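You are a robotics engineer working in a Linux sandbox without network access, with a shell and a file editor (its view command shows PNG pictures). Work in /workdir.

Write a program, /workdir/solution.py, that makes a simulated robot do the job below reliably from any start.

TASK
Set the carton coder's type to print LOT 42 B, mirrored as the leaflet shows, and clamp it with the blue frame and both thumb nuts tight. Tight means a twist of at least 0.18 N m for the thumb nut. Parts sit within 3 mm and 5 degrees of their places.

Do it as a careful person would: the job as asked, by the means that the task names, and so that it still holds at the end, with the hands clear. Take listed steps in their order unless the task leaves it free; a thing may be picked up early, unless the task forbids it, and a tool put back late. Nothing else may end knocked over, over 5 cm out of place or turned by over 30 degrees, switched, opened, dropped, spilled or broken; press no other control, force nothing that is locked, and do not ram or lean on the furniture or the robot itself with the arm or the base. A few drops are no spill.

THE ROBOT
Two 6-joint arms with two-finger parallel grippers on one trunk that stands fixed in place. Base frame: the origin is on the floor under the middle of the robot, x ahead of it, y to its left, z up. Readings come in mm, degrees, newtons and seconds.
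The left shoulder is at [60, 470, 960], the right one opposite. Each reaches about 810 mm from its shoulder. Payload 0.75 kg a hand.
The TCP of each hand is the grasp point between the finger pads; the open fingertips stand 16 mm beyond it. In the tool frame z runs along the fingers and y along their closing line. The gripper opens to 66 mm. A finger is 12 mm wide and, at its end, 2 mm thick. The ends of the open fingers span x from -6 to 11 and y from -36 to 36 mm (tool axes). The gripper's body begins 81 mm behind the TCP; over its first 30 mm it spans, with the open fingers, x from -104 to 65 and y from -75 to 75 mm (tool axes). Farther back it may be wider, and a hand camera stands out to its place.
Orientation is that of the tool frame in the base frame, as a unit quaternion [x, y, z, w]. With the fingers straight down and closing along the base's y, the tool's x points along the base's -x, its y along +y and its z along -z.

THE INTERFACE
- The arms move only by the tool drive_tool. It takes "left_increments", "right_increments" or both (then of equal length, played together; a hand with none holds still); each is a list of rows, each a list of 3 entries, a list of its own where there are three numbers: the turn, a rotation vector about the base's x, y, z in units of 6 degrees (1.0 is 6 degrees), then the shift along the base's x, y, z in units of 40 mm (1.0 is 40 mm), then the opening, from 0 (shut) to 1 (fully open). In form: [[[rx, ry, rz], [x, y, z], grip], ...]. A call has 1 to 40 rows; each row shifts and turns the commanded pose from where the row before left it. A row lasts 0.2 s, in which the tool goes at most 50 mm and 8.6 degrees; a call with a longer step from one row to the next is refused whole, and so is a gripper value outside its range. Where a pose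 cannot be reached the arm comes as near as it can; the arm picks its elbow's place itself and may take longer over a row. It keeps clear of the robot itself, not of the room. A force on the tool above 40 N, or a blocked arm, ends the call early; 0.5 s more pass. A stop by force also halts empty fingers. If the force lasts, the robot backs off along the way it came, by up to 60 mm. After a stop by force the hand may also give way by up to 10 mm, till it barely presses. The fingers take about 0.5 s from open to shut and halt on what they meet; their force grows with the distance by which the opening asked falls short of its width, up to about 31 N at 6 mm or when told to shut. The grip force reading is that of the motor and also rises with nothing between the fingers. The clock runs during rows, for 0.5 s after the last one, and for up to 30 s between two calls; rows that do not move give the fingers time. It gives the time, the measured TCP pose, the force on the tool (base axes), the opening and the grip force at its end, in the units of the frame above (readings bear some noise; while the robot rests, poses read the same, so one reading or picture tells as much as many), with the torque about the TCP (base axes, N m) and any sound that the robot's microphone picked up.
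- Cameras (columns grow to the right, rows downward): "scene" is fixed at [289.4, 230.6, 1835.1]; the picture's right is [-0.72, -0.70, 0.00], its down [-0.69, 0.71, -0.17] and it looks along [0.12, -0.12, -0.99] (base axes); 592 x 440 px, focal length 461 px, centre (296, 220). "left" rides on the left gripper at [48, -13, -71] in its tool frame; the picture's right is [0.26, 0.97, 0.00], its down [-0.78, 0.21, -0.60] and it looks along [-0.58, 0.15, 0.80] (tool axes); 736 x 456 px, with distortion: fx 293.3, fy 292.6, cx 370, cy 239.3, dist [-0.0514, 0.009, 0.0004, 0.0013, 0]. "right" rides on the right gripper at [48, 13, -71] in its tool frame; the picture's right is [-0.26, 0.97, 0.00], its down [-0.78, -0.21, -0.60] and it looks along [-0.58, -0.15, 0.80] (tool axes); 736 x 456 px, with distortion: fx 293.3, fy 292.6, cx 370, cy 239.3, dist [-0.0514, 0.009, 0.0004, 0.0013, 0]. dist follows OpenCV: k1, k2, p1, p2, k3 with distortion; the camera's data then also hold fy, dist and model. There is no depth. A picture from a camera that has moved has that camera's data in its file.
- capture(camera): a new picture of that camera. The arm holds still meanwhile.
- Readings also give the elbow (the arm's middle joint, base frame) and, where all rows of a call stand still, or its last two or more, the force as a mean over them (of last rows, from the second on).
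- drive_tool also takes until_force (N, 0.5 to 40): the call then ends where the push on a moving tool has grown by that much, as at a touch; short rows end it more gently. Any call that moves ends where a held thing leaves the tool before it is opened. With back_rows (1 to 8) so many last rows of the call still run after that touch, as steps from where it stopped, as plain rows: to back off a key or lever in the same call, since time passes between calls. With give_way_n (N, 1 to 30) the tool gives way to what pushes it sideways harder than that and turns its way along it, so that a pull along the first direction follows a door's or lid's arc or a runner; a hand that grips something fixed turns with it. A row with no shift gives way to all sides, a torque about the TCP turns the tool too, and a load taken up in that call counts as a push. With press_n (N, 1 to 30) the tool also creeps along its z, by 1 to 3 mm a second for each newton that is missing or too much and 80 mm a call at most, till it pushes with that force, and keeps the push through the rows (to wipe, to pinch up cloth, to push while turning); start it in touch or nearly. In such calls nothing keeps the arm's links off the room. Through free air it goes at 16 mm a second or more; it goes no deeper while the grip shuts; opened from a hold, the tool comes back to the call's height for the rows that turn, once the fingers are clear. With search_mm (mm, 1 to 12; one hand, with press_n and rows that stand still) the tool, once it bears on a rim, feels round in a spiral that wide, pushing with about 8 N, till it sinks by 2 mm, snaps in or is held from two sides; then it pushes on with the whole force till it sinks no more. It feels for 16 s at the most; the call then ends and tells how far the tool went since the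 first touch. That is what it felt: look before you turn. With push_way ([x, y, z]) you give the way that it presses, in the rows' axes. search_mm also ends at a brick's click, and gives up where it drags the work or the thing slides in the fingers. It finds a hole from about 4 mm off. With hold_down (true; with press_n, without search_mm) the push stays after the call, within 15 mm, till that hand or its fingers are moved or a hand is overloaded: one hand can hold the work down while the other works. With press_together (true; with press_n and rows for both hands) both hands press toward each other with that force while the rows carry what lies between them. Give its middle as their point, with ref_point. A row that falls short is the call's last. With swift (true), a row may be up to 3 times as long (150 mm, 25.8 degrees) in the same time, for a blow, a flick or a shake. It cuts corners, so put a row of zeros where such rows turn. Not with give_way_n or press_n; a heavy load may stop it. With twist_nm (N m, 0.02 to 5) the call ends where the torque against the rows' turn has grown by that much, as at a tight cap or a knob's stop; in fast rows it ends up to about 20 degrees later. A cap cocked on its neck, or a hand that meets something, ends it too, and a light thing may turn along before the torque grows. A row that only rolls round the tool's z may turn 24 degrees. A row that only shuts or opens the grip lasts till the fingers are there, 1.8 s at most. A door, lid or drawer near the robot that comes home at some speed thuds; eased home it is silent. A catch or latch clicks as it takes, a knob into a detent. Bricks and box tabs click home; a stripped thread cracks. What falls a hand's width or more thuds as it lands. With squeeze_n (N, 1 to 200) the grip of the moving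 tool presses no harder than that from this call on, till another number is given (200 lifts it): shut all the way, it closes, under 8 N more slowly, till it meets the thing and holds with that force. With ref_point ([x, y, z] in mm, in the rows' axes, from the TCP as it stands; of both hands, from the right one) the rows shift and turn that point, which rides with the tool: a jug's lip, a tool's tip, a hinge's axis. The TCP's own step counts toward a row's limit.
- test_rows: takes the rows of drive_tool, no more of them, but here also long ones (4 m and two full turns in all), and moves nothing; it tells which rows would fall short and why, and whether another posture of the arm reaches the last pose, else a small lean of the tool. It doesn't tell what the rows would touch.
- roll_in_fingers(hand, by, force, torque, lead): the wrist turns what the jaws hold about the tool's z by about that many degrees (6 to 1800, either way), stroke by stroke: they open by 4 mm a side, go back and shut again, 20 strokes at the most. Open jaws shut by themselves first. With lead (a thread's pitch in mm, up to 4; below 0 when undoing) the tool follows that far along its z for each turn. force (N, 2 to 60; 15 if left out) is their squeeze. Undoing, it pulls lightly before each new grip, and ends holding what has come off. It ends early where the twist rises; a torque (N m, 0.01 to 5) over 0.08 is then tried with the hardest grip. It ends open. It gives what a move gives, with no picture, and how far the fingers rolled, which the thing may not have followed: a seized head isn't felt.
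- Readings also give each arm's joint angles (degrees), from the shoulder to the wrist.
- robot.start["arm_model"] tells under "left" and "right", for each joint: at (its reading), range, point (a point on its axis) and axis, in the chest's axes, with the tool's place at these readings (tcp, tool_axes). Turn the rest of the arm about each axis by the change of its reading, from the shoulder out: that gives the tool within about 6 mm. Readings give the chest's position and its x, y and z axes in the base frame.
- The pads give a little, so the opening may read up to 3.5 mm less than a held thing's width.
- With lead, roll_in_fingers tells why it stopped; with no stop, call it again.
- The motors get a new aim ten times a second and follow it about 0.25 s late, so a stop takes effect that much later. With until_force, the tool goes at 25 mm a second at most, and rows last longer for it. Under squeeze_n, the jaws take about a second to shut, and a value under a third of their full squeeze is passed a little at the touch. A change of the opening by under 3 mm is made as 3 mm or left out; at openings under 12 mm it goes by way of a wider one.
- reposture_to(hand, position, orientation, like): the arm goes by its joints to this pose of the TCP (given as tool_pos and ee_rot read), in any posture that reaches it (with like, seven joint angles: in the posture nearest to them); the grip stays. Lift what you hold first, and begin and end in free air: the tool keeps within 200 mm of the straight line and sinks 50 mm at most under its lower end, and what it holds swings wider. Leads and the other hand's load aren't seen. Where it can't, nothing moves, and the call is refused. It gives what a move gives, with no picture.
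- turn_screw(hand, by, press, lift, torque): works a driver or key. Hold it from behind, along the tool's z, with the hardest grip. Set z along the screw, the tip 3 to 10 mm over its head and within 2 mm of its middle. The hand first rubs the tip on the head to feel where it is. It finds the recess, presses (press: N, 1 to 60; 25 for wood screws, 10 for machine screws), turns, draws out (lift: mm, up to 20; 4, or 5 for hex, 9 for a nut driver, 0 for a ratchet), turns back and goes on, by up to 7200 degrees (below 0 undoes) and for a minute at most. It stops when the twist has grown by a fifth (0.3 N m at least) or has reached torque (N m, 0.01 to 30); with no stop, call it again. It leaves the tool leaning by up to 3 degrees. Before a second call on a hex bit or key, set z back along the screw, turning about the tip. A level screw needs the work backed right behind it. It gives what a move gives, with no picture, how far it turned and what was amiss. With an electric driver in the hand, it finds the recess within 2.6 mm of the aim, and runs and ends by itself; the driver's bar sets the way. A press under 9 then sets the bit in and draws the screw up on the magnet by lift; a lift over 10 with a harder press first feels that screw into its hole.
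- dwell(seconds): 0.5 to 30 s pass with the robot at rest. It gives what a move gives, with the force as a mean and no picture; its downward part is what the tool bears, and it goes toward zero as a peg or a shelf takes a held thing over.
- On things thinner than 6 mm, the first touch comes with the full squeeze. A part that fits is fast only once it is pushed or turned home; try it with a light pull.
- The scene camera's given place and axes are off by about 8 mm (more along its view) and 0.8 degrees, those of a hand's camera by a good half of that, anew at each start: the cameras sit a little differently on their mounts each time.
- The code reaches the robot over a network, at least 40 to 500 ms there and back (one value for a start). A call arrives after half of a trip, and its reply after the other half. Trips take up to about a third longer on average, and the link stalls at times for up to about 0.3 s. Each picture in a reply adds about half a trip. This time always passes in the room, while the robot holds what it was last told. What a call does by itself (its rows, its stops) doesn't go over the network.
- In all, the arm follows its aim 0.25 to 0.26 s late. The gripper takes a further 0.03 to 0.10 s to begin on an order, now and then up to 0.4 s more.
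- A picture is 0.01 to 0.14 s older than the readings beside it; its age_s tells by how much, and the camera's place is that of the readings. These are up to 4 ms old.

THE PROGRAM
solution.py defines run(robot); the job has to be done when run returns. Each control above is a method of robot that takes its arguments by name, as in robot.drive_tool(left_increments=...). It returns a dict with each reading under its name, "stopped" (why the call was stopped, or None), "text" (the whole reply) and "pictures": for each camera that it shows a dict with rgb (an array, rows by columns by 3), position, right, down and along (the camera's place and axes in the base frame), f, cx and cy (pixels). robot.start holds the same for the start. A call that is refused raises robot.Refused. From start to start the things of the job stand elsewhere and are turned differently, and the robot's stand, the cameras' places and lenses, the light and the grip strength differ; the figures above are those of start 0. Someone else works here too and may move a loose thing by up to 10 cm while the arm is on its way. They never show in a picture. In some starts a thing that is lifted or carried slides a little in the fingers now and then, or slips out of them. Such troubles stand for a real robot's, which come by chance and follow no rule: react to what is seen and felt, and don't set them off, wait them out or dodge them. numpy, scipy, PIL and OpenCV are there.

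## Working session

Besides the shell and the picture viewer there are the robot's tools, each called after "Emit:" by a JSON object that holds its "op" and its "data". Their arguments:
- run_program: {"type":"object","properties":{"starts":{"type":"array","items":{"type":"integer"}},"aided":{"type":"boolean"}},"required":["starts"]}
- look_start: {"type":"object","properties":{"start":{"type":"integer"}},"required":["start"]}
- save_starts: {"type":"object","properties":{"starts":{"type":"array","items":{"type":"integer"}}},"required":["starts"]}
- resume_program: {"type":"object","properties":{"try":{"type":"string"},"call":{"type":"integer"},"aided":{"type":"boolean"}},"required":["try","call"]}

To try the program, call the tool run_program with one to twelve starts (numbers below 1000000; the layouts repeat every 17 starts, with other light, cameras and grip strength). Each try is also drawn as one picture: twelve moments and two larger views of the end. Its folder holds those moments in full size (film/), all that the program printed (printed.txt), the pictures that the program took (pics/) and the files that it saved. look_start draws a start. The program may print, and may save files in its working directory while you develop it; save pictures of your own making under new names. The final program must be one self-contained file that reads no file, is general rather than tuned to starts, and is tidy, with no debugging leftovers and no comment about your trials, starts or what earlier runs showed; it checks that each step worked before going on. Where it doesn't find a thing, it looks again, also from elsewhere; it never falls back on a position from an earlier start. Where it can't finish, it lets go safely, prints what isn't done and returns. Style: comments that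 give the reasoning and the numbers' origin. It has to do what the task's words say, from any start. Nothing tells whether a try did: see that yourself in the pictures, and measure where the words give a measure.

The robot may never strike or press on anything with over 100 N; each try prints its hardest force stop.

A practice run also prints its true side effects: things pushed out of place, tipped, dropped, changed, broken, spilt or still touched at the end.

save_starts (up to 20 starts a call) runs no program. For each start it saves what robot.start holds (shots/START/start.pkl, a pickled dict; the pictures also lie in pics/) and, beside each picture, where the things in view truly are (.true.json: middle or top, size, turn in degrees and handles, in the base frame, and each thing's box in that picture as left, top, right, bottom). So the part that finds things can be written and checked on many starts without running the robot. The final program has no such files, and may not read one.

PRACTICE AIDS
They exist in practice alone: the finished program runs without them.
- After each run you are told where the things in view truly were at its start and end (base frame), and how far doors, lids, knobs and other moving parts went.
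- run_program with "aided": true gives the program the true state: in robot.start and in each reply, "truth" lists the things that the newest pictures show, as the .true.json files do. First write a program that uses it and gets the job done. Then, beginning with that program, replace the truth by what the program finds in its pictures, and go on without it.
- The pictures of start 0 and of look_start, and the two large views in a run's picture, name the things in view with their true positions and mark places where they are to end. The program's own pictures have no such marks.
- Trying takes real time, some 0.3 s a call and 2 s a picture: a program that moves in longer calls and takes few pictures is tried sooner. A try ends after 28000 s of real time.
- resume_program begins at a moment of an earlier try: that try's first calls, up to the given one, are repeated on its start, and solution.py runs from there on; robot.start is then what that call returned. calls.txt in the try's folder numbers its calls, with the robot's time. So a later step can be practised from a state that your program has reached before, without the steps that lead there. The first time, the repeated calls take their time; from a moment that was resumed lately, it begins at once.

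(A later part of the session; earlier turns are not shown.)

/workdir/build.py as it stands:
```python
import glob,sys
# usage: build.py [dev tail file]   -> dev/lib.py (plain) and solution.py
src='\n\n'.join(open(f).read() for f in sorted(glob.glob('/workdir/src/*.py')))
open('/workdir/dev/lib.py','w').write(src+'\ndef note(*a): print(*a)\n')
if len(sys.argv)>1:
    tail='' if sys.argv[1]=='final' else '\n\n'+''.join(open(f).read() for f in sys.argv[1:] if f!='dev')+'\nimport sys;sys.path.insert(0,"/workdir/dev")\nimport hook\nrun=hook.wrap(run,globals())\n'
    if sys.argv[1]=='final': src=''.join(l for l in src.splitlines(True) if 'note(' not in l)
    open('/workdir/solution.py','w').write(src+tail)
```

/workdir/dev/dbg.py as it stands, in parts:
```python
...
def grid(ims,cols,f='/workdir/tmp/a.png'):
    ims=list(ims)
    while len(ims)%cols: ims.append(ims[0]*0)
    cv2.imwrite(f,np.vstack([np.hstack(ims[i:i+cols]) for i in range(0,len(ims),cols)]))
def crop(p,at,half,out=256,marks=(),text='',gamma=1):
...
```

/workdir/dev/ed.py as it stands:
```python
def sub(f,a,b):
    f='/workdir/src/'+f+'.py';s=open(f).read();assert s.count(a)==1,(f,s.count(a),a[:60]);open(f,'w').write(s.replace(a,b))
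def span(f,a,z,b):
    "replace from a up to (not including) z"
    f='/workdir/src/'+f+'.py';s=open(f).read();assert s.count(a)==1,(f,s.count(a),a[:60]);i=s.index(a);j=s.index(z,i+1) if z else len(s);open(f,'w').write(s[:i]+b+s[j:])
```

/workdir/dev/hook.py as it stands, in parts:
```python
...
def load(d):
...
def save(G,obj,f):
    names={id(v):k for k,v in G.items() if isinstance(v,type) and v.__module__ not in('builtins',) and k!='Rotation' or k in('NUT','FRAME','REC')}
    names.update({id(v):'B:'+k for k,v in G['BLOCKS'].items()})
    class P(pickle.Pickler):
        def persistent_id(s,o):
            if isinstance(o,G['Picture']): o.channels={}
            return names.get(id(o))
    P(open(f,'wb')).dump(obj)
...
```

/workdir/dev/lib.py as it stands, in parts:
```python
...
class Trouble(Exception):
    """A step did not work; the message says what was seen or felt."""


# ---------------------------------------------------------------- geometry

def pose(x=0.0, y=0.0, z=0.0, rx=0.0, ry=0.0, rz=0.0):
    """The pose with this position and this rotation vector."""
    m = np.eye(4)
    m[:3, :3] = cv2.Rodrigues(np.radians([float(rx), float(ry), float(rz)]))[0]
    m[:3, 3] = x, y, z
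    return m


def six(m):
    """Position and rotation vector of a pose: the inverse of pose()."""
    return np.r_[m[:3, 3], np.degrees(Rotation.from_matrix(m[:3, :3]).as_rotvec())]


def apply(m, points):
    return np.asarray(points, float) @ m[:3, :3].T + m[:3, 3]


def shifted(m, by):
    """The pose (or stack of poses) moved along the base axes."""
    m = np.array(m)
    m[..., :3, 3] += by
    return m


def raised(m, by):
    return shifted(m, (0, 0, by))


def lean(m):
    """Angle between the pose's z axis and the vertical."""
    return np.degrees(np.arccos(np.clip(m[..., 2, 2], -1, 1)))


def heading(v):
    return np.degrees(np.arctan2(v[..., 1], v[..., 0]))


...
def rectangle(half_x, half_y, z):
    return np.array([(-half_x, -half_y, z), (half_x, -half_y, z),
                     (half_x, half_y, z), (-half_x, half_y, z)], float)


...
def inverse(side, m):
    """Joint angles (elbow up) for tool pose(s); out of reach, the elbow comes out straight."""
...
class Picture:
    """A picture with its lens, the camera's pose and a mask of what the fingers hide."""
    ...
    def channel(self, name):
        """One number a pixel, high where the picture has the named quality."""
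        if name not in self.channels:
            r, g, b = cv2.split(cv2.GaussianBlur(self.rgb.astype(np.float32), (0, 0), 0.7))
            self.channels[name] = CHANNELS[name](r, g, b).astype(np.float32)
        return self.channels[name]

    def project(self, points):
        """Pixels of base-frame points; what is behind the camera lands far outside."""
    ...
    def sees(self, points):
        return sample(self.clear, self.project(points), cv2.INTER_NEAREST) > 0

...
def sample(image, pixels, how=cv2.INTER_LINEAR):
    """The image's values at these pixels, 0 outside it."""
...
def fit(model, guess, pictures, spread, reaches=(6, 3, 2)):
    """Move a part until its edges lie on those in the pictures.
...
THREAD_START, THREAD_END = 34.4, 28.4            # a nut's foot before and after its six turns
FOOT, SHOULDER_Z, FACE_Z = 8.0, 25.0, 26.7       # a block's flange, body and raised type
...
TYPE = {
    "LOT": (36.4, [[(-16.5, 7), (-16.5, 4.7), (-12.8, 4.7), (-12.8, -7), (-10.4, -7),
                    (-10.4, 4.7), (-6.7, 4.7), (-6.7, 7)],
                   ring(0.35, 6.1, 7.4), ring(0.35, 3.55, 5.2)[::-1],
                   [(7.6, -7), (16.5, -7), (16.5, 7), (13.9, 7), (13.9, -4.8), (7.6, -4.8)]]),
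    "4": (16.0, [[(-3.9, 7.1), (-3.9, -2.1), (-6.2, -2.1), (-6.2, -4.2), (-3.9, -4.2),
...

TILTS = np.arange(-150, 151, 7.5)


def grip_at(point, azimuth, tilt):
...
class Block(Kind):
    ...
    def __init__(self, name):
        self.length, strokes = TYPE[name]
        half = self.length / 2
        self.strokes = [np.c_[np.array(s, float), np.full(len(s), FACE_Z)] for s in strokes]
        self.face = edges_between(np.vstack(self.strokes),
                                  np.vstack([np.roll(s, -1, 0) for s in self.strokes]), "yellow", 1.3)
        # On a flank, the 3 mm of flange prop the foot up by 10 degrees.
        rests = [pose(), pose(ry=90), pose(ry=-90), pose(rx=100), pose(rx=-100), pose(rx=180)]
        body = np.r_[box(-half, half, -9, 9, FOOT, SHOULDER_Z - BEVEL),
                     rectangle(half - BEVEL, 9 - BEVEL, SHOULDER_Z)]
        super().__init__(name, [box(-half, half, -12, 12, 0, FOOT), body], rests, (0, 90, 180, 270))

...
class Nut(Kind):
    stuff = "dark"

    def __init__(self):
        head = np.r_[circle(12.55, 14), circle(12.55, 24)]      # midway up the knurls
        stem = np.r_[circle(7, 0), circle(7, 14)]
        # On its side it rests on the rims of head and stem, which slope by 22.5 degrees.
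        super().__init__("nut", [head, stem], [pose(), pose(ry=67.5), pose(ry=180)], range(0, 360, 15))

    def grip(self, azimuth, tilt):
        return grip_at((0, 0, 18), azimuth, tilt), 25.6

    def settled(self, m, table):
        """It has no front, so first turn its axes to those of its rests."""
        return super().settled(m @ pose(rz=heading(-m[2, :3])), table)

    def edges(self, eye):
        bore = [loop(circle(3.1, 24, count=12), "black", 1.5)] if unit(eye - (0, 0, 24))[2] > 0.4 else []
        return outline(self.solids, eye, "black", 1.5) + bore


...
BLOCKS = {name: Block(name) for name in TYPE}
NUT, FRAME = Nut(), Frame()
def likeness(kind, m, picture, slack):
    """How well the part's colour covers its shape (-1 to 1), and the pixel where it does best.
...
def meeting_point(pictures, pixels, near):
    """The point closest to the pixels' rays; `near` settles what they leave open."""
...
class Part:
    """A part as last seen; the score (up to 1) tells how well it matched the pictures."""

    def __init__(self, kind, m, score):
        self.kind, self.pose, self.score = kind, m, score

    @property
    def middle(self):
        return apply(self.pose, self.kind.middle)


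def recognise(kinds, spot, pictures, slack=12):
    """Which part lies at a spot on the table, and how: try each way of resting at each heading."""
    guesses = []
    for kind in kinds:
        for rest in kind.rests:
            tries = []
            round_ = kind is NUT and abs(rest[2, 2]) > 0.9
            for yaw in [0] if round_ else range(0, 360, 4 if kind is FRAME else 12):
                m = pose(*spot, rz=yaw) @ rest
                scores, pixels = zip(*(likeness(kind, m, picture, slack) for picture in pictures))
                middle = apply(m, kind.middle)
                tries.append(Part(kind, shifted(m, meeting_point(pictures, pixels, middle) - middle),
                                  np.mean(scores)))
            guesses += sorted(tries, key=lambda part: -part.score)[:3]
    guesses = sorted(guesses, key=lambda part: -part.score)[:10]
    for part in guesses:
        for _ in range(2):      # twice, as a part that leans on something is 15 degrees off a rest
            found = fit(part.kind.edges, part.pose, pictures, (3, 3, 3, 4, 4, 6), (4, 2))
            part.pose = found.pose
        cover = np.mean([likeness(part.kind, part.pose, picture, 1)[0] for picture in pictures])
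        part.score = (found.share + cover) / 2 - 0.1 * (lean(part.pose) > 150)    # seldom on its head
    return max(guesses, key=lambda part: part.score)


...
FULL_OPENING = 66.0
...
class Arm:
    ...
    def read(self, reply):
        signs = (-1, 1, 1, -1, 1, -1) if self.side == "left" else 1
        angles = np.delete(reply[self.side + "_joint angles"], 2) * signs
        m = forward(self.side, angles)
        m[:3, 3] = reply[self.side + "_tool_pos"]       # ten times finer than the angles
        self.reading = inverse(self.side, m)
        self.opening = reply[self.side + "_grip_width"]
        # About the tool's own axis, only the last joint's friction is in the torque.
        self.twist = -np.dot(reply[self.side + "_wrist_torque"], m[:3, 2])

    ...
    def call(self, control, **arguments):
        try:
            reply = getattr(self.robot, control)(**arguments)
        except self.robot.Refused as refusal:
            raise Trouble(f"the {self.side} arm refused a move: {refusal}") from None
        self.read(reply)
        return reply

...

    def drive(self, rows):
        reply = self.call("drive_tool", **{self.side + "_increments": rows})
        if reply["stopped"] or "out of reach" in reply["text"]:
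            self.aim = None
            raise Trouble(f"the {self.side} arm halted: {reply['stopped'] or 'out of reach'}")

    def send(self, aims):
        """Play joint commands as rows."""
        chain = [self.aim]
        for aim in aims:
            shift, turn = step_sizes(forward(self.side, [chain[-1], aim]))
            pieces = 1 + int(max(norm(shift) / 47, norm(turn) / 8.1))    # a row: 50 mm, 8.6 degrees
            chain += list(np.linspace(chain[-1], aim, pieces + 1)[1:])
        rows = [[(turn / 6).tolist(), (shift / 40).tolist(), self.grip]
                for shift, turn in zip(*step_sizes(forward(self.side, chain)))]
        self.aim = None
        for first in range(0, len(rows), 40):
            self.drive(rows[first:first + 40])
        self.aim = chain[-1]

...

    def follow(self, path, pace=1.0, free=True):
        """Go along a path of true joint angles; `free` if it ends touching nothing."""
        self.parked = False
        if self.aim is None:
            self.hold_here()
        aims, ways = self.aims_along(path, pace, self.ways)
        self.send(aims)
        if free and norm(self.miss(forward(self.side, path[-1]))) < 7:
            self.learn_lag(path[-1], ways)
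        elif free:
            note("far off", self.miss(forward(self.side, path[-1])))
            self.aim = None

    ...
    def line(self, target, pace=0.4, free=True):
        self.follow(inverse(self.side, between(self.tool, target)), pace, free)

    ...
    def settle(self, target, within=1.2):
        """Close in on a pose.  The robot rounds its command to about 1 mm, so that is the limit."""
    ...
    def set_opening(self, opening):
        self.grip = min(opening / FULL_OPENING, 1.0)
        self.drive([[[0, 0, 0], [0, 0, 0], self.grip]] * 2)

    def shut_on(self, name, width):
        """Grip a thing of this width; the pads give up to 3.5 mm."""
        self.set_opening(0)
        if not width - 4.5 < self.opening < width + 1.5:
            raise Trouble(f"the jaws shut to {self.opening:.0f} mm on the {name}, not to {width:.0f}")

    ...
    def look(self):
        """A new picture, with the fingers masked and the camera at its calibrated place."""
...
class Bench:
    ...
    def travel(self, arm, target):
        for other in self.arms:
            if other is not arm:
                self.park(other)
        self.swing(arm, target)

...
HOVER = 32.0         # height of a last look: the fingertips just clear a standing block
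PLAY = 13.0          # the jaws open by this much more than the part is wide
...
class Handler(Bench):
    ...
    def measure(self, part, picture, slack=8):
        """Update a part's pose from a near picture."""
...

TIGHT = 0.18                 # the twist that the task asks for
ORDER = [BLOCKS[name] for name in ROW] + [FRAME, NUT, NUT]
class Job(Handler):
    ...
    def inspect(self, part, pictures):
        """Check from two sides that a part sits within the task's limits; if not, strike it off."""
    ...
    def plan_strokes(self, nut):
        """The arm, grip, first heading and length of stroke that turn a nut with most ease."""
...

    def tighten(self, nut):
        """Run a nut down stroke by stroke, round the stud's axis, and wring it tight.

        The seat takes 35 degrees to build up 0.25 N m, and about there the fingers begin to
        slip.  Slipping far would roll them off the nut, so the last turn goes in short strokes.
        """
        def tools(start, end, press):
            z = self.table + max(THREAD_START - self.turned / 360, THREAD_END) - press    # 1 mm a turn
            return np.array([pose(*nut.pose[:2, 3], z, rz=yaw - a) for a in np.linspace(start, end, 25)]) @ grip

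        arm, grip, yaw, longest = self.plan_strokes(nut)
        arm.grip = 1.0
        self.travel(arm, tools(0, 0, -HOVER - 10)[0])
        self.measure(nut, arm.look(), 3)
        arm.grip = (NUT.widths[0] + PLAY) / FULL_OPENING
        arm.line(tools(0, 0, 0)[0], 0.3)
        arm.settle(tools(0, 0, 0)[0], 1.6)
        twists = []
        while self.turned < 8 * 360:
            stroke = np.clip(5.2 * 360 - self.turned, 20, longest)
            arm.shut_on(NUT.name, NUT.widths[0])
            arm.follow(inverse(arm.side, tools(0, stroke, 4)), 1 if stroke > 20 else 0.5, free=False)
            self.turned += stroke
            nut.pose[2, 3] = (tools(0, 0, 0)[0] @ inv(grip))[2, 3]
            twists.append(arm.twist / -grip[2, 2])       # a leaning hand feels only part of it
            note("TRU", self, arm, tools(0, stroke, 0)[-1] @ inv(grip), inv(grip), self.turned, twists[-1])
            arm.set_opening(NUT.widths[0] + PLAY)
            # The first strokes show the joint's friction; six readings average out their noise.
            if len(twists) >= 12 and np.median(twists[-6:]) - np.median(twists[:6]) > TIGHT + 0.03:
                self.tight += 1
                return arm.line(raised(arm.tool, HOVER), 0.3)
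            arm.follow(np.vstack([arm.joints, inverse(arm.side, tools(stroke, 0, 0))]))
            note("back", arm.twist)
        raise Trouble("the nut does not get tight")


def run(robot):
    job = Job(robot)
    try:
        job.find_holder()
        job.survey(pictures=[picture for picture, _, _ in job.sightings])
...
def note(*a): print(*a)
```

```bash
cd /workdir && cat > tmp/e.py <<'E'
import sys;sys.path.insert(0,'/workdir/dev')
from ed import *
sub('a_geo','''was seen or felt."""
''','''was seen or felt."""


class Resisted(Trouble):
    """A turn ended at the twist that it was limited to."""
''')
span('d_arm','    def drive(self, rows):','        """Play joint','''    def drive(self, rows, **limits):
        reply = self.call("drive_tool", **{self.side + "_increments": rows}, **limits)
        why = reply["stopped"] or "out of reach" * ("out of reach" in reply["text"])
        if why:
            self.aim = None
            raise (Resisted if "torque grew" in why else Trouble)(f"the {self.side} arm halted: {why}")

    def send(self, aims, **limits):
''')
sub('d_arm','self.drive(rows[first:first + 40])','self.drive(rows[first:first + 40], **limits)')
sub('d_arm','pace=1.0, free=True)','pace=1.0, free=True, **limits)')
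sub('d_arm','self.send(aims)','self.send(aims, **limits)')
span('d_arm',"        # About the tool's own axis",'\n    @property\n    def joints','')
span('g_job','    def tighten(self, nut):','\n\ndef run','''    def tighten(self, nut):
        """Run a nut down stroke by stroke, round the stud's axis, and wring it tight.

        The fingers slip on the knurls at about 0.3 N m.  Slipping far would roll them off
        the nut, so the strokes are short for the last of the thread's six turns.
        """
        def place(angle, press=0.0):
            z = max(THREAD_START - self.turned / 360, THREAD_END) - press        # 1 mm a turn
            return pose(*nut.pose[:2, 3], self.table + z, rz=yaw - angle)

        def arc(start, end, press):
            tools = np.array([place(angle, press) for angle in np.linspace(start, end, 25)]) @ grip
            return np.vstack([arm.joints, inverse(arm.side, tools)])

        arm, grip, yaw, longest = self.plan_strokes(nut)
        arm.grip = 1.0
        self.travel(arm, raised(place(0), HOVER + 10) @ grip)
        self.measure(nut, arm.look(), 3)
        arm.grip = (NUT.width + PLAY) / FULL_OPENING
        arm.settle(place(0) @ grip, 1.6)
        resisted = []
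        while sum(resisted[-9:]) < 6 and self.turned < 7.2 * 360:
            stroke = 25 if any(resisted[-3:]) else np.clip(5.3 * 360 - self.turned, 25, longest)
            arm.shut_on(NUT.name, NUT.width)
            try:
                arm.follow(arc(0, stroke, 4), 1 if stroke > 25 else 0.5, free=False, twist_nm=TWIST)
                resisted.append(False)
            except Resisted:
                stroke = stroke / 2 - six(inv(place(stroke / 2)) @ arm.tool @ inv(grip))[5]
                resisted.append(True)
            self.turned += stroke
            nut.pose = place(0)
            note("TRU", self, arm, place(stroke), inv(grip), self.turned, int(resisted[-1]))
            arm.set_opening(NUT.width + PLAY)
            arm.follow(arc(stroke, 0, 0))
        arm.line(raised(arm.tool, HOVER), 0.3)
        nut.pose[2, 3] = self.table + THREAD_END
        self.inspect(nut, [arm.look()])
        if not any(resisted[-9:]):
            print("The nut is down and the fingers slip on it, but its twist was not measured.")
        self.tight += 1
''')
sub('g_job','TIGHT = 0.18                 # the twist that the task asks for','TWIST = 0.22                 # the task asks for 0.18 N m; a nut has to resist this six times')
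sub('c_parts','azimuth, tilt), 25.6','azimuth, tilt), self.width')
sub('c_parts','''    stuff = "dark"
''','''    stuff, width = "dark", 25.6
''')
E
python3 tmp/e.py; python3 build.py; N=$(grep -n "40 N" runs/026_start0/out.txt | head -1 | cut -d: -f1); head -$((N+1)) runs/026_start0/out.txt | tail -9 | cut -c1-150; ./o 026_start1 'back|[0-9]|seat|sight|at grip|shut|STATE' 300 | head -64
```

```text
[147 300s] shut [-0.11 -0.16  1.01] 17.00 18.00
[149 302s] hold 4 0.95 59 [ 0.79 -0.19 -1.17 -0.06  1.58  0.18] 17.00
[149 302s] STATE 4
[150 310s] far off [-0.03 -2.56 -7.43]
[151 310s] hold 4 0.86 62 [ 0.91  0.13 -1.03 -0.03  2.25  0.25] 17.00
[151 310s] sight 0.97 151 [-1.28  0.55  0.78 -0.36 -0.33  0.06]
[155 316s] seat [-0.39  1.26  9.29  0.82  0.52 -0.06] 17.00
[156 319s] REPLY drive_tool stopped in row 9 (right hand): the force on the tool passed its limit at 40 N (the readings are from after the stop); the 
[156 319s] TROUBLE the right arm halted: stopped in row 9 (right hand): the force on the tool passed its limit at 40 N (the readings are from after th
== /workdir/runs/026_start1
[60 159s] spot [365. -238. 760.] ('frame', 0.86, [365.39, -239.07, 762.53]), 3)
[64 167s] spot [320. 148. 748.] ('7', 0.25, [312.48, 160.52, 764.43]), 5)
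[64 167s] spot [370. 158. 748.] ('A', 0.74, [364.47, 156.64, 771.69]), 3)
[64 167s] spot [454. -93. 748.] ('4', 0.76, [452.15, -94.78, 763.41]), 10)
[66 178s] spot [460. 113. 748.] ('2', 0.75, [463.13, 119.6 , 761.77]), 3)
[66 178s] spot [507. 43. 748.] ('B', 0.73, [509.51, 46.89, 761.71]), 1)
[66 178s] spot [372. -50. 748.] ('7', 0.76, [366.33, -48.75, 769.59]), 0)
[66 178s] spot [371. 44. 748.] ('1', 0.62, [365.79, 41.53, 770.33]), 2)
[71 203s] spot [484. 217. 748.] ('nut', 0.79, [483.86, 219.12, 760.17]), 1)
[75 208s] spot [489. 287. 748.] ('nut', 0.81, [488.81, 286.56, 759.66]), 1)
[75 208s] parts [('frame', 0.86, 3), ('7', 0.76, 0), ('4', 0.76, 10), ('2', 0.75, 3), ('A', 0.74, 3), ('B', 0.73, 1), ('1', 0.62, 2), ('nut', 0.81, 1), ('nut', 0.79, 1)]
[96 256s] spot [366. -240. 760.] ('frame', 0.9, [366.2 , -240.08, 762.04]), 1)
[100 263s] spot [454. -95. 748.] ('1', 0.56, [453.63, -93.29, 767.17]), 7)
[104 271s] spot [308. 166. 748.] ('LOT', 0.77, [302.6 , 174.83, 764.61]), 1)
[106 276s] spot [370. 158. 748.] ('A', 0.61, [363.98, 157.78, 771.84]), 1)
[110 285s] spot [507. 51. 748.] ('B', 0.81, [509.74, 47.92, 761.76]), 1)
[110 285s] spot [369. 38. 748.] ('1', 0.48, [365.98, 42.61, 771.11]), 1)
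[112 292s] spot [462. 121. 748.] ('2', 0.78, [462.64, 120.17, 762.53]), 1)
[114 298s] spot [374. -50. 748.] ('7', 0.58, [366.8 , -48.77, 770.6 ]), 0)
[117 314s] spot [488. 221. 748.] ('nut', 0.8, [481.97, 220. , 762.39]), 1)
[121 321s] spot [623. 74. 748.] ('nut', 0.22, [622.58, 72.98, 747.92]), 73)
[125 327s] spot [491. 291. 748.] ('nut', 0.76, [489.09, 285.91, 760.59]), 1)
[125 327s] parts [('frame', 0.9, 1), ('B', 0.81, 1), ('2', 0.78, 1), ('LOT', 0.77, 1), ('A', 0.61, 1), ('7', 0.58, 0), ('1', 0.56, 7), ('4', 0.29, 1), ('nut', 0.8, 1), ('
[125 327s] plan LOT left 0 0.00 0.00 2.57 0.00
[127 332s] measure LOT 0.94 211 0.69 [-0.24 -2.76 -3.67 0.02 1.56 -0.24]
[135 350s] put down [0.27 -0.19 0.58]
[138 354s] plan LOT right 2 22.50 0.38 0.23 0.00
[141 366s] measure LOT 0.96 192 0.77 [1.61 -1.09 1.36 -0.16 -0.09 0.37]
[155 397s] pushed [1.08 0.46 -0.35 0.09 0.24 0.09]
[161 405s] inspect LOT 0.99 203 [0.7 0.19 0.05 -0.99 0.37 0.35]
[161 405s] plan 4 left 3 7.50 0.02 2.06 0.02
[164 417s] measure 4 0.38 47 0.48 [-0.3 -0.32 -0.09 0.77 0.28 0.01]
[164 417s] TROUBLE the 4 is not where it was
[179 439s] spot [368. 160. 748.] ('A', 0.79, [367.04, 157.05, 768.63]), 2)
[183 448s] spot [460. 121. 748.] ('2', 0.74, [464.56, 119.08, 760.45]), 2)
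[183 448s] spot [365. 38. 748.] ('1', 0.56, [367.34, 41.87, 769.33]), 1)
[187 462s] spot [364. -56. 748.] ('7', 0.66, [367.08, -48.64, 768.07]), 1)
[187 462s] parts [('frame', 0.9, 1), ('B', 0.81, 1), ('1', 0.56, 7), ('nut', 0.8, 1), ('nut', 0.76, 1), ('A', 0.79, 2), ('2', 0.74, 2), ('7', 0.66, 1), ('4', 0.36, 2)]
[187 462s] plan 4 right 2 7.50 0.02 0.02 0.02
[190 476s] measure 4 0.41 51 0.42 [0.76 -2.59 -0. -0.38 0.48 -0.69]
[198 489s] TROUBLE the 4 is not in the fingers as it was gripped
[200 498s] put down [0.24 0.65 0.4 ]
[211 514s] spot [316. -72. 748.] ('1', 0.74, [314.68, -72.66, 762.26]), 1)
[213 519s] spot [364. -44. 748.] ('7', 0.73, [366.88, -50.45, 770.32]), 1)
[213 519s] parts [('frame', 0.9, 1), ('B', 0.81, 1), ('1', 0.56, 7), ('nut', 0.8, 1), ('nut', 0.76, 1), ('A', 0.79, 2), ('2', 0.74, 2), ('7', 0.57, 2), ('4', 0.46, 105)]
[213 519s] plan 4 right 3 60.00 1.62 3.31 0.02
[215 534s] measure 4 0.32 44 0.62 [1.59 -4.26 -8.56 0.29 -1.65 -1.24]
[215 534s] TROUBLE the 4 is not where it was
[228 555s] spot [316. -70. 748.] ('1', 0.81, [313.86, -72.57, 761.39]), 2)
[232 564s] spot [452. -93. 748.] ('4', 0.78, [452.37, -95.1 , 763.53]), 10)
[232 564s] spot [364. -52. 748.] ('7', 0.74, [366.49, -49.99, 769.64]), 1)
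[232 564s] parts [('frame', 0.9, 1), ('B', 0.81, 1), ('nut', 0.8, 1), ('nut', 0.76, 1), ('A', 0.79, 2), ('2', 0.74, 2), ('1', 0.81, 2), ('4', 0.78, 10), ('7', 0.74, 1)]
[232 564s] plan 4 right 2 7.50 0.08 0.02 0.02
[234 573s] measure 4 0.93 111 0.64 [0.05 0.09 -0.33 1.4 -0.91 -0.26]
[246 595s] pushed [0.63 0.21 0.78 0.02 0.27 -0.06]
[252 603s] inspect 4 0.98 86 [0.65 0.22 0.51 -0.25 0.71 0.37]
[252 603s] plan 2 left 0 45.00 0.80 1.14 0.09
[255 615s] measure 2 0.95 105 0.60 [-1.22 -0.93 0.35 -0.09 1.29 -2.29]
[268 645s] pushed [-2.46 0.83 1.23 -0.7 0.57 -0.16]
[274 653s] inspect 2 0.96 88 [-2.83 0.38 0.26 -0.15 -1.07 0.23]
[274 653s] plan B right 2 30.00 0.41 0.43 0.09
[277 664s] measure B 0.91 97 0.72 [0.78 -0.43 -0.09 -0.07 -0.07 -0.02]
[289 686s] pushed [-1.35 -1.39 -2.43 0.13 0.44 0.14]
```

```bash
cd /workdir && cat >> dev/dbg.py <<'E'
def pic(d):
    p=Picture.__new__(Picture);vars(p).update(d);p.channels={};return p
def records(run,name):
    for d in sorted(glob.glob(f'/workdir/runs/{run}')):
        try: f=open(d+'/'+name+'.pkl','rb')
        except OSError: continue
        while 1:
            try: yield (d.split('/')[-1].replace('_start','_'),*pickle.load(f))
            except (EOFError,pickle.UnpicklingError): break
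NAMES={'word lot':'LOT','figure four':'4','figure two':'2','letter b':'B','figure seven':'7','figure one':'1','letter a':'A','thumb nut':'nut','clamp frame':'frame'}
def truth_at(T,at,stuff=None,within=25):
    c=[(norm(np.array(t['centre'][:2])-at[:2]),NAMES[t['name'].replace(' type block','')],t) for t in T.values() if t['name'].replace(' type block','') in NAMES]
    c=[x for x in c if stuff is None or {'nut':'dark','frame':'paint'}.get(x[1],'brass')==stuff]
    c=min(c,key=lambda x:x[0],default=None)
    return c[1:] if c and c[0]<within else (None,None)
E
cat > tmp/v1.py <<'E'
import sys;sys.path.insert(0,'/workdir/dev')
from dbg import *
R=[r for r in records('026_*','views')]
import collections
print(collections.Counter((r[4],truth_at(r[6],r[2],r[4])[0]) for r in R))
ims=[]
for run,n,spot,views,stuff,H,T in R:
    k,t=truth_at(T,spot,stuff)
    if stuff=='brass' and (run=='026_1' and (n<=66 and k in('LOT','4','1') or n in(100,110) and k!='B') or run=='026_10' and n<90 and k in('LOT','7') or run in('026_5','026_6') and n<90 and t and t['tilt']>20 or run=='026_2' and k in 'B7A'):
        ims+=[crop(pic(v),spot+(0,0,17),35,200,text=f'{run} {n} {k}') for v in views]
grid(ims,6)
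E
python3 tmp/v1.py
```

```text
Counter({('dark', 'nut'): 77, ('brass', '7'): 42, ('dark', None): 42, ('brass', '1'): 36, ('paint', 'frame'): 35, ('brass', 'A'): 34, ('brass', 'LOT'): 21, ('brass', 'B'): 17, ('brass', '4'): 12, ('brass', '2'): 11, ('brass', None): 2})
```

View /workdir/tmp/a.png

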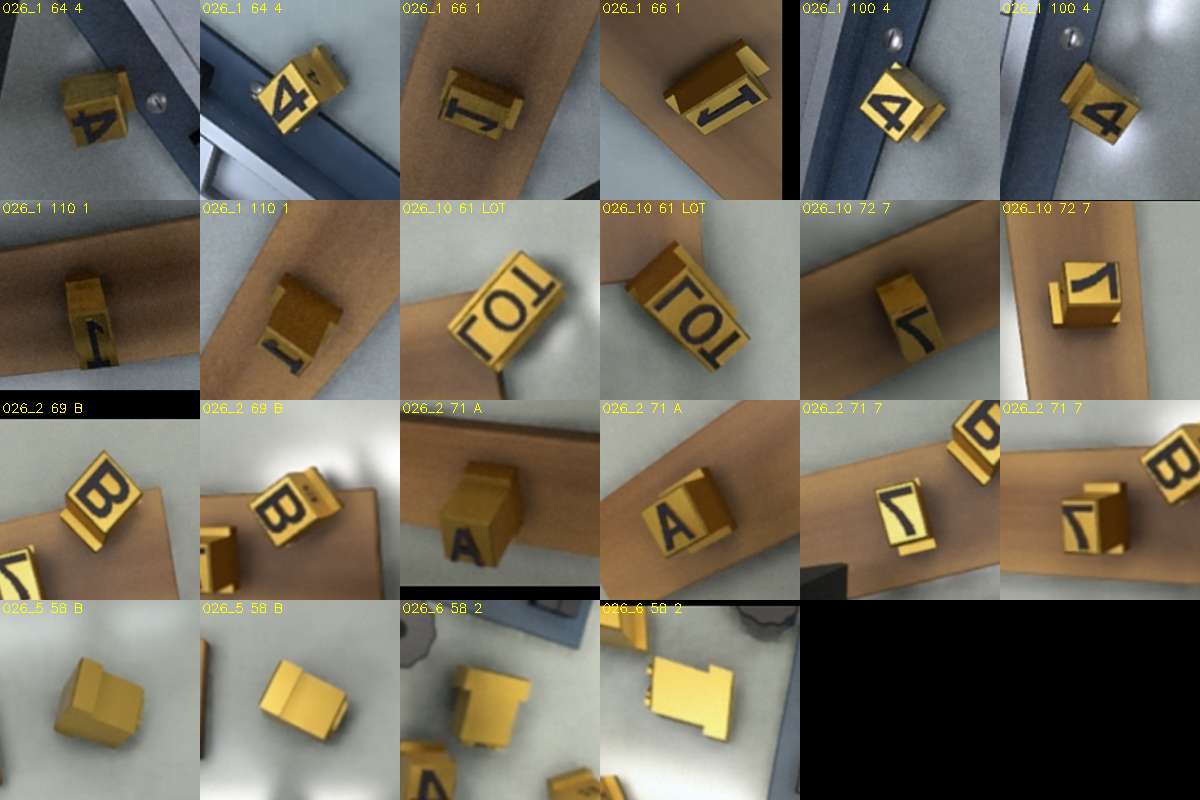

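```bash
cd /workdir && cat > tmp/e.py <<'E'
import sys;sys.path.insert(0,'/workdir/dev')
from ed import *
span('c_parts','def recognise(',None,'''def guess_by_shape(kinds, spot, pictures, slack):
    """Likely poses of a part at a spot on the table: each way of resting at its best headings."""
    guesses = []
    for kind in kinds:
        for rest in kind.rests:
            tries = []
            round_ = kind is NUT and abs(rest[2, 2]) > 0.9
            for yaw in [0] if round_ else range(0, 360, 4 if kind is FRAME else 12):
                m = pose(*spot, rz=yaw) @ rest
                scores, pixels = zip(*(likeness(kind, m, picture, slack) for picture in pictures))
                middle = apply(m, kind.middle)
                tries.append(Part(kind, shifted(m, meeting_point(pictures, pixels, middle) - middle),
                                  np.mean(scores)))
            guesses += best_of(tries, 2)
    return best_of(guesses, 8)


def guess_by_type(blocks, spot, pictures):
    """Likely poses of a block that stands or leans: match its type in the flattened pictures."""
    centre = spot + (0, 0, FACE_Z + 4)       # between a block on the table and one on the board
    cells = np.dstack([*np.meshgrid(*2 * [np.arange(-50, 51) * CELL]), np.zeros((101, 101))])
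    tries = {block: [] for block in blocks}
    for rx, ry in [(0, 0), (13, 0), (-13, 0), (0, 13), (0, -13)]:
        plane = pose(*centre, rx, ry)
        flats = [sample(p.channel("yellow"), p.project(apply(plane, cells))) for p in pictures]
        for yaw in range(0, 360, 8):
            turned = [cv2.warpAffine(flat, cv2.getRotationMatrix2D((50, 50), yaw, 1), flat.shape) for flat in flats]
            for block in blocks:
                peaks = [cv2.minMaxLoc(cv2.matchTemplate(flat, block.stamp, cv2.TM_CCOEFF_NORMED)) for flat in turned]
                tries[block].append((np.mean([peak[1] for peak in peaks]), plane @ pose(rz=yaw), peaks))
    guesses = []
    for block in blocks:
        for score, m, peaks in sorted(tries[block], key=lambda t: -t[0])[:2]:
            places = (np.array([peak[3] for peak in peaks]) + np.array(block.stamp.shape[::-1]) // 2 - 50) * CELL
            pixels = [p.project(apply(m, (*place, 0))) for p, place in zip(pictures, places)]
            face = shifted(m, meeting_point(pictures, pixels, centre) - centre)
            guesses.append(Part(block, face @ pose(z=-FACE_Z), score))
    return best_of(guesses, 6)


def best_of(parts, count):
    return sorted(parts, key=lambda part: -part.score)[:count]


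def recognise(kinds, spot, pictures, slack):
    """Which of these kinds of part lies at a spot, and how."""
    guesses = guess_by_shape(kinds, spot, pictures, slack)
    if kinds[0].stuff == "brass":
        guesses += guess_by_type(kinds, spot, pictures)
    for part in guesses:
        part.first = part.score
        for _ in range(2):      # twice, as a part that leans on something is 15 degrees off a rest
            found = fit(part.kind.edges, part.pose, pictures, (3, 3, 3, 4, 4, 6), (4, 2))
            part.pose = found.pose
        cover = np.mean([likeness(part.kind, part.pose, picture, 1)[0] for picture in pictures])
        part.score = (found.share + cover) / 2 - 0.1 * (lean(part.pose) > 150)    # seldom on its head
        part.more = found.share, cover, found.count, fit(part.kind.marks, part.pose, pictures, [0.01] * 6, (2,)).share
    return guesses
''')
sub('c_parts','''        # On a flank, the''','''        size = np.int32(np.array([9, half]) / CELL)
        self.stamp = cv2.GaussianBlur(cv2.fillPoly(         # the top as a picture: brass 1, ink 0
            np.ones(2 * size + 1, np.float32),
            [np.int32((s[:, :2] / CELL + size[::-1]) * 16) for s in self.strokes], 0, shift=4), (0, 0), 0.7)
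        # On a flank, the''')
sub('c_parts','''

TILTS = np''','''
CELL = 0.7                           # about the size of a pixel on the bench in a close view
TILTS = np''')
E
python3 tmp/e.py; python3 build.py; cat > tmp/b1.py <<'E'
import sys;sys.path.insert(0,'/workdir/dev')
from dbg import *
import time,multiprocessing as mp
cv2.setNumThreads(1)
R=[r for r in records('026_*','views') if r[4]=='brass']
seen={};Q=[]
for r in R:
    k=(r[0],truth_at(r[6],r[2],r[4])[0]);seen[k]=seen.get(k,0)+1
    if seen[k]<=3: Q.append(r)
def f(i):
    run,n,spot,views,stuff,H,T=Q[i];k,t=truth_at(T,spot,stuff);t0=time.time()
    G=recognise(list(BLOCKS.values()),spot,[pic(v) for v in views],14)
    return run,n,k,t,[(g.kind.name,g.pose,g.middle,g.first,*g.more) for g in G],time.time()-t0,views
if __name__=='__main__':
    O=mp.Pool(2).map(f,range(len(Q)));pickle.dump(O,open('tmp/b1.pkl','wb'));print(len(O),np.mean([o[5] for o in O]))
E
time OMP_NUM_THREADS=1 OPENBLAS_NUM_THREADS=1 python3 tmp/b1.py; cat > tmp/b2.py <<'E'
import sys;sys.path.insert(0,'/workdir/dev')
from dbg import *
O=pickle.load(open('tmp/b1.pkl','rb'))
def sc(g): return (g[4]+g[5]+(g[7] if lean(g[1])<40 else g[4]*.9))/3-.1*(lean(g[1])>150)
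A=[]
for run,n,k,t,G,_,_ in O:
    ok=lambda g:g[0]==k and norm(g[2]-t['centre'])<6 and abs(lean(g[1])-t['tilt'])<8 and (t['tilt']>40 or abs((heading(g[1][:3,0])-t['yaw']+180)%360-180)<8)
    a=max([g for g in G if ok(g)],key=sc,default=None);b=max([g for g in G if not ok(g)],key=sc)
    d=lambda g:g and '%s l%d %.2f (%.2f %.2f %.2f)'%(g[0],lean(g[1]),sc(g),g[4],g[5],g[7])
    if a: A.append((sc(a),sc(b),a[4],a[7]))
    if not a or sc(a)-sc(b)<.1 or sc(a)<.68: print(run,n,k,t and t['tilt'],d(a),'|',d(b))
print(np.percentile(A,[0,5,25,50,75,95],axis=0).T)
E
python3 tmp/b2.py
```

```text
97 2.680809542075875
026_0 60 LOT 0 None | LOT l1 0.88 (0.88 0.78 0.97)
026_0 64 B 0 B l2 0.85 (0.80 0.75 1.00) | B l1 0.85 (0.82 0.73 1.00)
026_0 68 A 0 None | A l0 0.72 (0.78 0.63 0.77)
026_0 70 4 0 None | 4 l0 0.90 (0.88 0.83 0.98)
026_0 72 2 0 None | 2 l0 0.85 (0.90 0.75 0.91)
026_0 72 7 0 None | 7 l0 0.70 (0.67 0.52 0.90)
026_0 76 1 0 None | 1 l1 0.72 (0.76 0.57 0.83)
026_0 114 LOT 0 None | LOT l1 0.79 (0.70 0.69 0.98)
026_0 116 4 0 None | 4 l4 0.86 (0.88 0.79 0.92)
026_0 118 7 0 None | 7 l1 0.69 (0.65 0.41 1.00)
026_0 175 4 0 None | 4 l0 0.85 (0.89 0.71 0.95)
026_1 64 None None None | 1 l1 0.68 (0.71 0.54 0.79)
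026_1 66 1 0 1 l1 0.69 (0.78 0.46 0.83) | 1 l15 0.59 (0.51 0.34 0.93)
026_1 110 1 0 1 l0 0.48 (0.55 0.40 0.49) | 1 l98 0.38 (0.45 0.29 0.00)
026_1 114 7 0 7 l0 0.62 (0.69 0.46 0.72) | 1 l4 0.41 (0.38 0.32 0.54)
026_1 183 1 0 1 l1 0.64 (0.66 0.46 0.79) | 7 l3 0.41 (0.48 0.39 0.35)
026_10 61 LOT 17 None | LOT l16 0.78 (0.85 0.61 0.90)
026_10 66 2 0 None | 2 l1 0.61 (0.55 0.74 0.54)
026_10 70 B 0 None | B l0 0.87 (0.84 0.76 1.00)
026_10 70 4 0 None | 4 l2 0.85 (0.89 0.72 0.94)
026_10 70 A 0 None | A l0 0.73 (0.77 0.56 0.85)
026_10 72 1 0 None | 1 l0 0.70 (0.71 0.52 0.86)
026_10 72 7 0 None | 7 l1 0.73 (0.77 0.62 0.79)
026_10 90 LOT 17 None | LOT l16 0.86 (0.92 0.66 0.99)
026_10 94 7 0 None | 7 l0 0.78 (0.75 0.64 0.96)
026_10 109 LOT 17 None | LOT l16 0.80 (0.81 0.64 0.94)
026_10 111 7 0 None | 7 l1 0.80 (0.77 0.62 1.00)
026_11 63 None None None | 7 l13 0.07 (0.13 -0.03 0.10)
026_11 69 2 0 2 l1 0.81 (0.88 0.69 0.87) | 2 l1 0.81 (0.88 0.67 0.87)
026_11 71 1 0 1 l3 0.58 (0.65 0.32 0.76) | 1 l2 0.47 (0.56 0.28 0.57)
026_11 73 7 0 7 l1 0.69 (0.69 0.40 0.97) | 7 l12 0.59 (0.47 0.36 0.96)
026_11 130 A 0 A l1 0.56 (0.62 0.33 0.74) | 4 l4 0.41 (0.33 0.21 0.67)
026_11 134 1 0 1 l1 0.70 (0.75 0.56 0.79) | 1 l7 0.60 (0.53 0.42 0.85)
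026_2 71 A 0 A l0 0.64 (0.68 0.47 0.77) | 4 l3 0.45 (0.36 0.37 0.62)
026_2 71 1 0 1 l1 0.64 (0.67 0.39 0.86) | 1 l4 0.41 (0.41 0.39 0.43)
026_4 76 A 0 A l2 0.68 (0.67 0.48 0.89) | 4 l0 0.49 (0.41 0.38 0.69)
026_4 76 7 0 7 l0 0.64 (0.65 0.36 0.93) | 1 l1 0.37 (0.46 0.26 0.38)
026_4 76 1 0 1 l2 0.61 (0.68 0.41 0.74) | 1 l104 0.55 (0.70 0.33 0.19)
026_4 225 B 22 B l15 0.63 (0.57 0.48 0.85) | 2 l6 0.66 (0.55 0.44 0.98)
026_4 258 A 0 A l1 0.62 (0.63 0.50 0.73) | 4 l4 0.46 (0.38 0.36 0.65)
026_4 295 B 22 None | 2 l1 0.66 (0.56 0.47 0.96)
026_4 299 A 0 A l1 0.67 (0.67 0.60 0.73) | 4 l5 0.50 (0.40 0.43 0.66)
026_4 301 1 0 1 l0 0.64 (0.78 0.45 0.68) | 1 l1 0.52 (0.71 0.44 0.42)
026_5 58 B 100 B l97 0.71 (0.66 0.87 0.35) | 4 l99 0.69 (0.64 0.85 0.30)
026_5 64 A 0 A l0 0.72 (0.70 0.66 0.79) | A l8 0.65 (0.56 0.58 0.82)
026_5 66 1 0 None | 1 l9 0.35 (0.33 0.34 0.38)
026_6 58 2 90 2 l88 0.83 (0.86 0.84 0.33) | 1 l89 0.87 (0.93 0.85 0.32)
026_6 62 LOT 0 None | LOT l0 0.78 (0.73 0.75 0.85)
026_6 67 A 0 A l0 0.66 (0.67 0.50 0.81) | A l15 0.51 (0.45 0.39 0.69)
026_6 69 4 0 None | 4 l1 0.79 (0.82 0.65 0.89)
026_6 71 1 0 1 l1 0.61 (0.66 0.44 0.72) | 7 l3 0.39 (0.51 0.36 0.31)
026_6 71 7 0 7 l1 0.66 (0.67 0.36 0.96) | 1 l12 0.34 (0.33 0.29 0.42)
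026_6 430 A 0 A l0 0.59 (0.60 0.48 0.69) | A l13 0.51 (0.47 0.36 0.71)
026_6 434 1 0 1 l0 0.46 (0.38 0.45 0.56) | 1 l15 0.42 (0.30 0.37 0.57)
026_6 471 1 0 1 l4 0.58 (0.56 0.41 0.78) | 7 l94 0.44 (0.51 0.35 0.15)
[[0.46 0.58 0.66 0.75 0.82 0.85]
 [0.34 0.39 0.47 0.54 0.63 0.7 ]
 [0.38 0.58 0.68 0.78 0.86 0.91]
 [0.33 0.61 0.79 0.89 0.96 1.  ]]
real	2m18.931s
user	4m17.651s
sys	0m1.899s
```

```bash
cd /workdir && cat > tmp/g1.py <<'E'
import sys;sys.path.insert(0,'/workdir/dev')
from dbg import *
O=pickle.load(open('tmp/b1.pkl','rb'))
def sc(g): return (g[4]+g[5]+(g[7] if lean(g[1])<40 else g[4]*.9))/3
S={k:[] for k in BLOCKS}
for run,n,k,t,G,_,views in O:
    g=max(G,key=sc)
    if g[0]==k and t['tilt']==0 and sc(g)>.62 and lean(g[1])<3: S[k].append((g[1],[pic(v) for v in views]))
prev=None
for run,n,tag,p,M,tool,T in records('026_*','near'):
    if tag=='check1' and M[0][0] in S and not(run=='026_4' and M[0][0]=='B'): S[M[0][0]].append((M[0][1],[prev,pic(p)]))
    prev=pic(p)
ims=[]
for k,L in S.items():
    W=200 if k=='LOT' else 110
    x,y=np.meshgrid(np.arange(-W,W+1)*.1,-np.arange(-110,111)*.1);P=np.dstack([x,y,0*x+FACE_Z]);acc=0;ws=0
    for m,V in L:
        for p in V:
            d=norm(p.camera[:3,3]-m[:3,3])
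            if p.sees(apply(m,BLOCKS[k].face.points)).mean()<.98: continue
            f=fit(BLOCKS[k].marks,m,[p],(1,1,.01,.01,.01,1),(3,2))
            a=sample(p.channel('yellow'),p.project(apply(f.pose,P)));c=a[40:-40,W-50:W+50];lo,hi=np.percentile(c,[5,90])
            w=d**-3;acc=acc+w*(a-lo)/(hi-lo);ws+=w
    a=acc/ws;im=cv2.cvtColor(cv2.resize(np.uint8(np.clip(a*200+30,0,255)),None,fx=2,fy=2),cv2.COLOR_GRAY2BGR)
    for s in BLOCKS[k].strokes: cv2.polylines(im,[np.int32((s[:,:2]*(20,-20)+(2*W+.5,220.5))*16)],True,(0,0,255),1,cv2.LINE_AA,4)
    cv2.polylines(im,[np.int32((rectangle(BLOCKS[k].length/2,9,0)[:,:2]*(20,-20)+(2*W+.5,220.5))*16)],True,(0,255,0),1,cv2.LINE_AA,4)
    ims.append(im);np.save(f'tmp/glyph{k}.npy',a);print(k,len(L))
a=np.hstack(ims[:3]);b=np.hstack(ims[3:]);a=np.pad(a,((0,0),(0,b.shape[1]-a.shape[1]),(0,0)))
cv2.imwrite('tmp/a.png',cv2.resize(np.vstack([a,b]),None,fx=.8,fy=.8,interpolation=cv2.INTER_AREA))
E
python3 tmp/g1.py; fc-list 2>/dev/null | head -5; find / -iname "*.ttf" 2>/dev/null | grep -i -E "liberation|arial|arimo|dejavu" | head
```

```text
LOT 15
4 14
2 16
B 17
7 17
1 8
A 13
```

View /workdir/tmp/a.png

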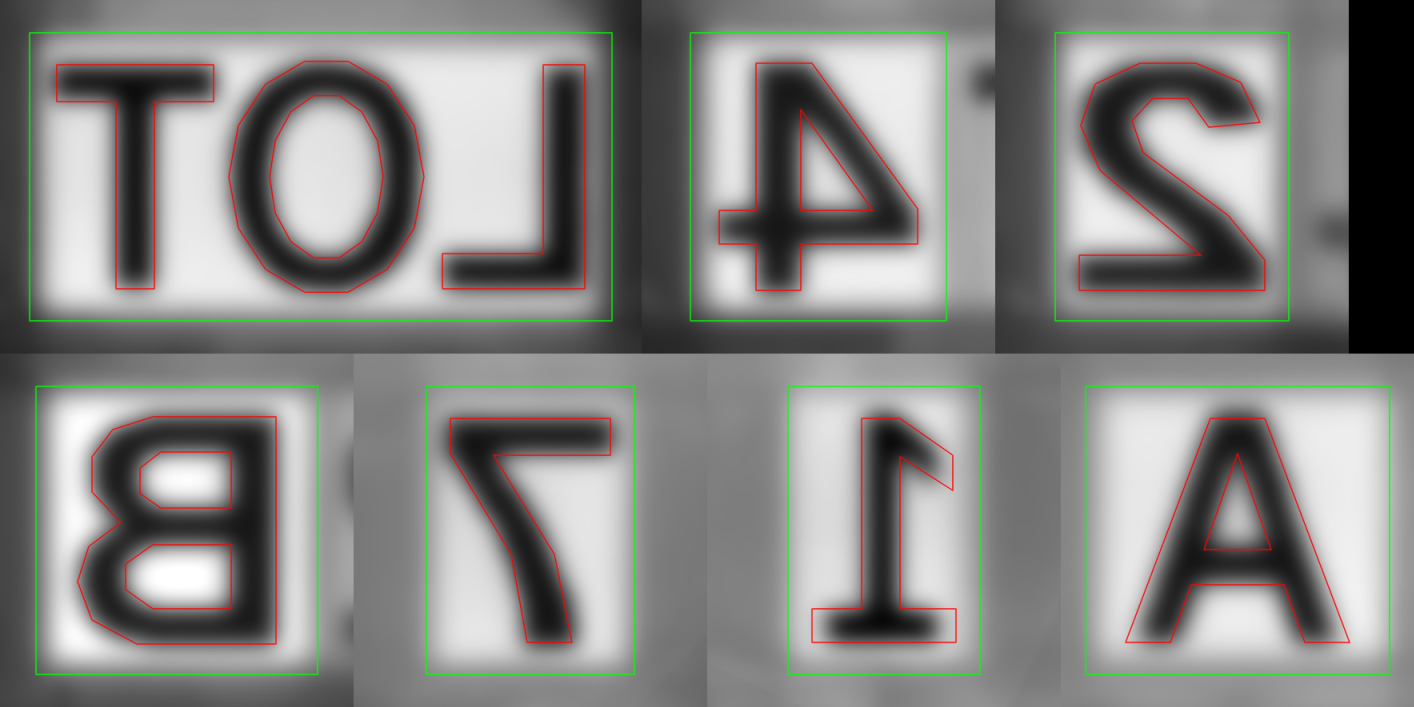

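```bash
cd /workdir && cat > tmp/g2.py <<'E'
import sys;sys.path.insert(0,'/workdir/dev')
from dbg import *
import lib
T=dict(TYPE)
T['1']=[[(-3.4,-7),(3.4,-7),(3.4,-4.9),(.9,-4.9),(.9,4.6),(3.2,2.5),(3.2,4.7),(.9,7),(-1.3,7),(-1.3,-4.9),(-3.4,-4.9)]]
T['A']=[np.array(s)*(.9,1) for s in T['A']]
for k in T:
    a=np.load(f'tmp/glyph{k}.npy').astype(np.float32);W=a.shape[1]//2;out=[]
    for s in T[k]:
        v=np.array(s,float);v0=v.copy()
        for it in range(3):
            A=[];b=[];n=len(v)
            for i in range(n):
                p,q=v[i],v[(i+1)%n];L=norm(q-p);nr=(q-p)[::-1]*(1,-1)/L;c=max(1,int(L//1.3))
                for t in (np.arange(c)+.5)/c:
                    st=np.arange(-.9,.91,.05);pr=sample(a,((p+(q-p)*t)+st[:,None]*nr)*(10,-10)+(W,110));g=np.gradient(pr);w=np.maximum(g-.7*g.max(),0)
                    r=np.zeros((n,2));r[i]=(1-t)*nr;r[(i+1)%n]=t*nr;A.append(r.ravel());b.append((w*st).sum()/w.sum())
            A=np.array(A);v=v+np.linalg.solve(A.T@A+.08*np.eye(2*n),A.T@b+.08*(v0-v).ravel()).reshape(n,2)
        out.append([tuple(float(x) for x in p.round(1)) for p in v])
    print(k,out);T[k]=out
O=pickle.load(open('tmp/b1.pkl','rb'))
def sc(g): return (g[4]+g[5]+(g[7] if lean(g[1])<40 else g[4]*.9))/3
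for k,Ls in(('1',(9,9.5,10,10.5,11,12)),('7',(12.5,13,13.5,14,14.5)),('A',(17,17.5,18,18.5,19,20)),('2',(14,14.6,15,15.5))):
    S=[(max(o[4],key=sc)[1],[pic(v) for v in o[6]]) for o in O if o[2]==k and max(o[4],key=sc)[0]==k and o[3]['tilt']==0][:12];r=[]
    for L in Ls:
        lib.TYPE[k]=(L,T[k]);B=Block(k);r.append('%s:%.3f'%(L,np.mean([fit(B.edges,m,[p],(1,1,1,1,1,1),(4,2)).share for m,V in S for p in V])))
    print(k,r)
E
python3 tmp/g2.py
```

```text
Traceback (most recent call last):
  File "/workdir/tmp/g2.py", line 6, in <module>
    T['A']=[np.array(s)*(.9,1) for s in T['A']]
            ~~~~~~~~^^^
ValueError: setting an array element with a sequence. The requested array has an inhomogeneous shape after 1 dimensions. The detected shape was (2,) + inhomogeneous part.
```

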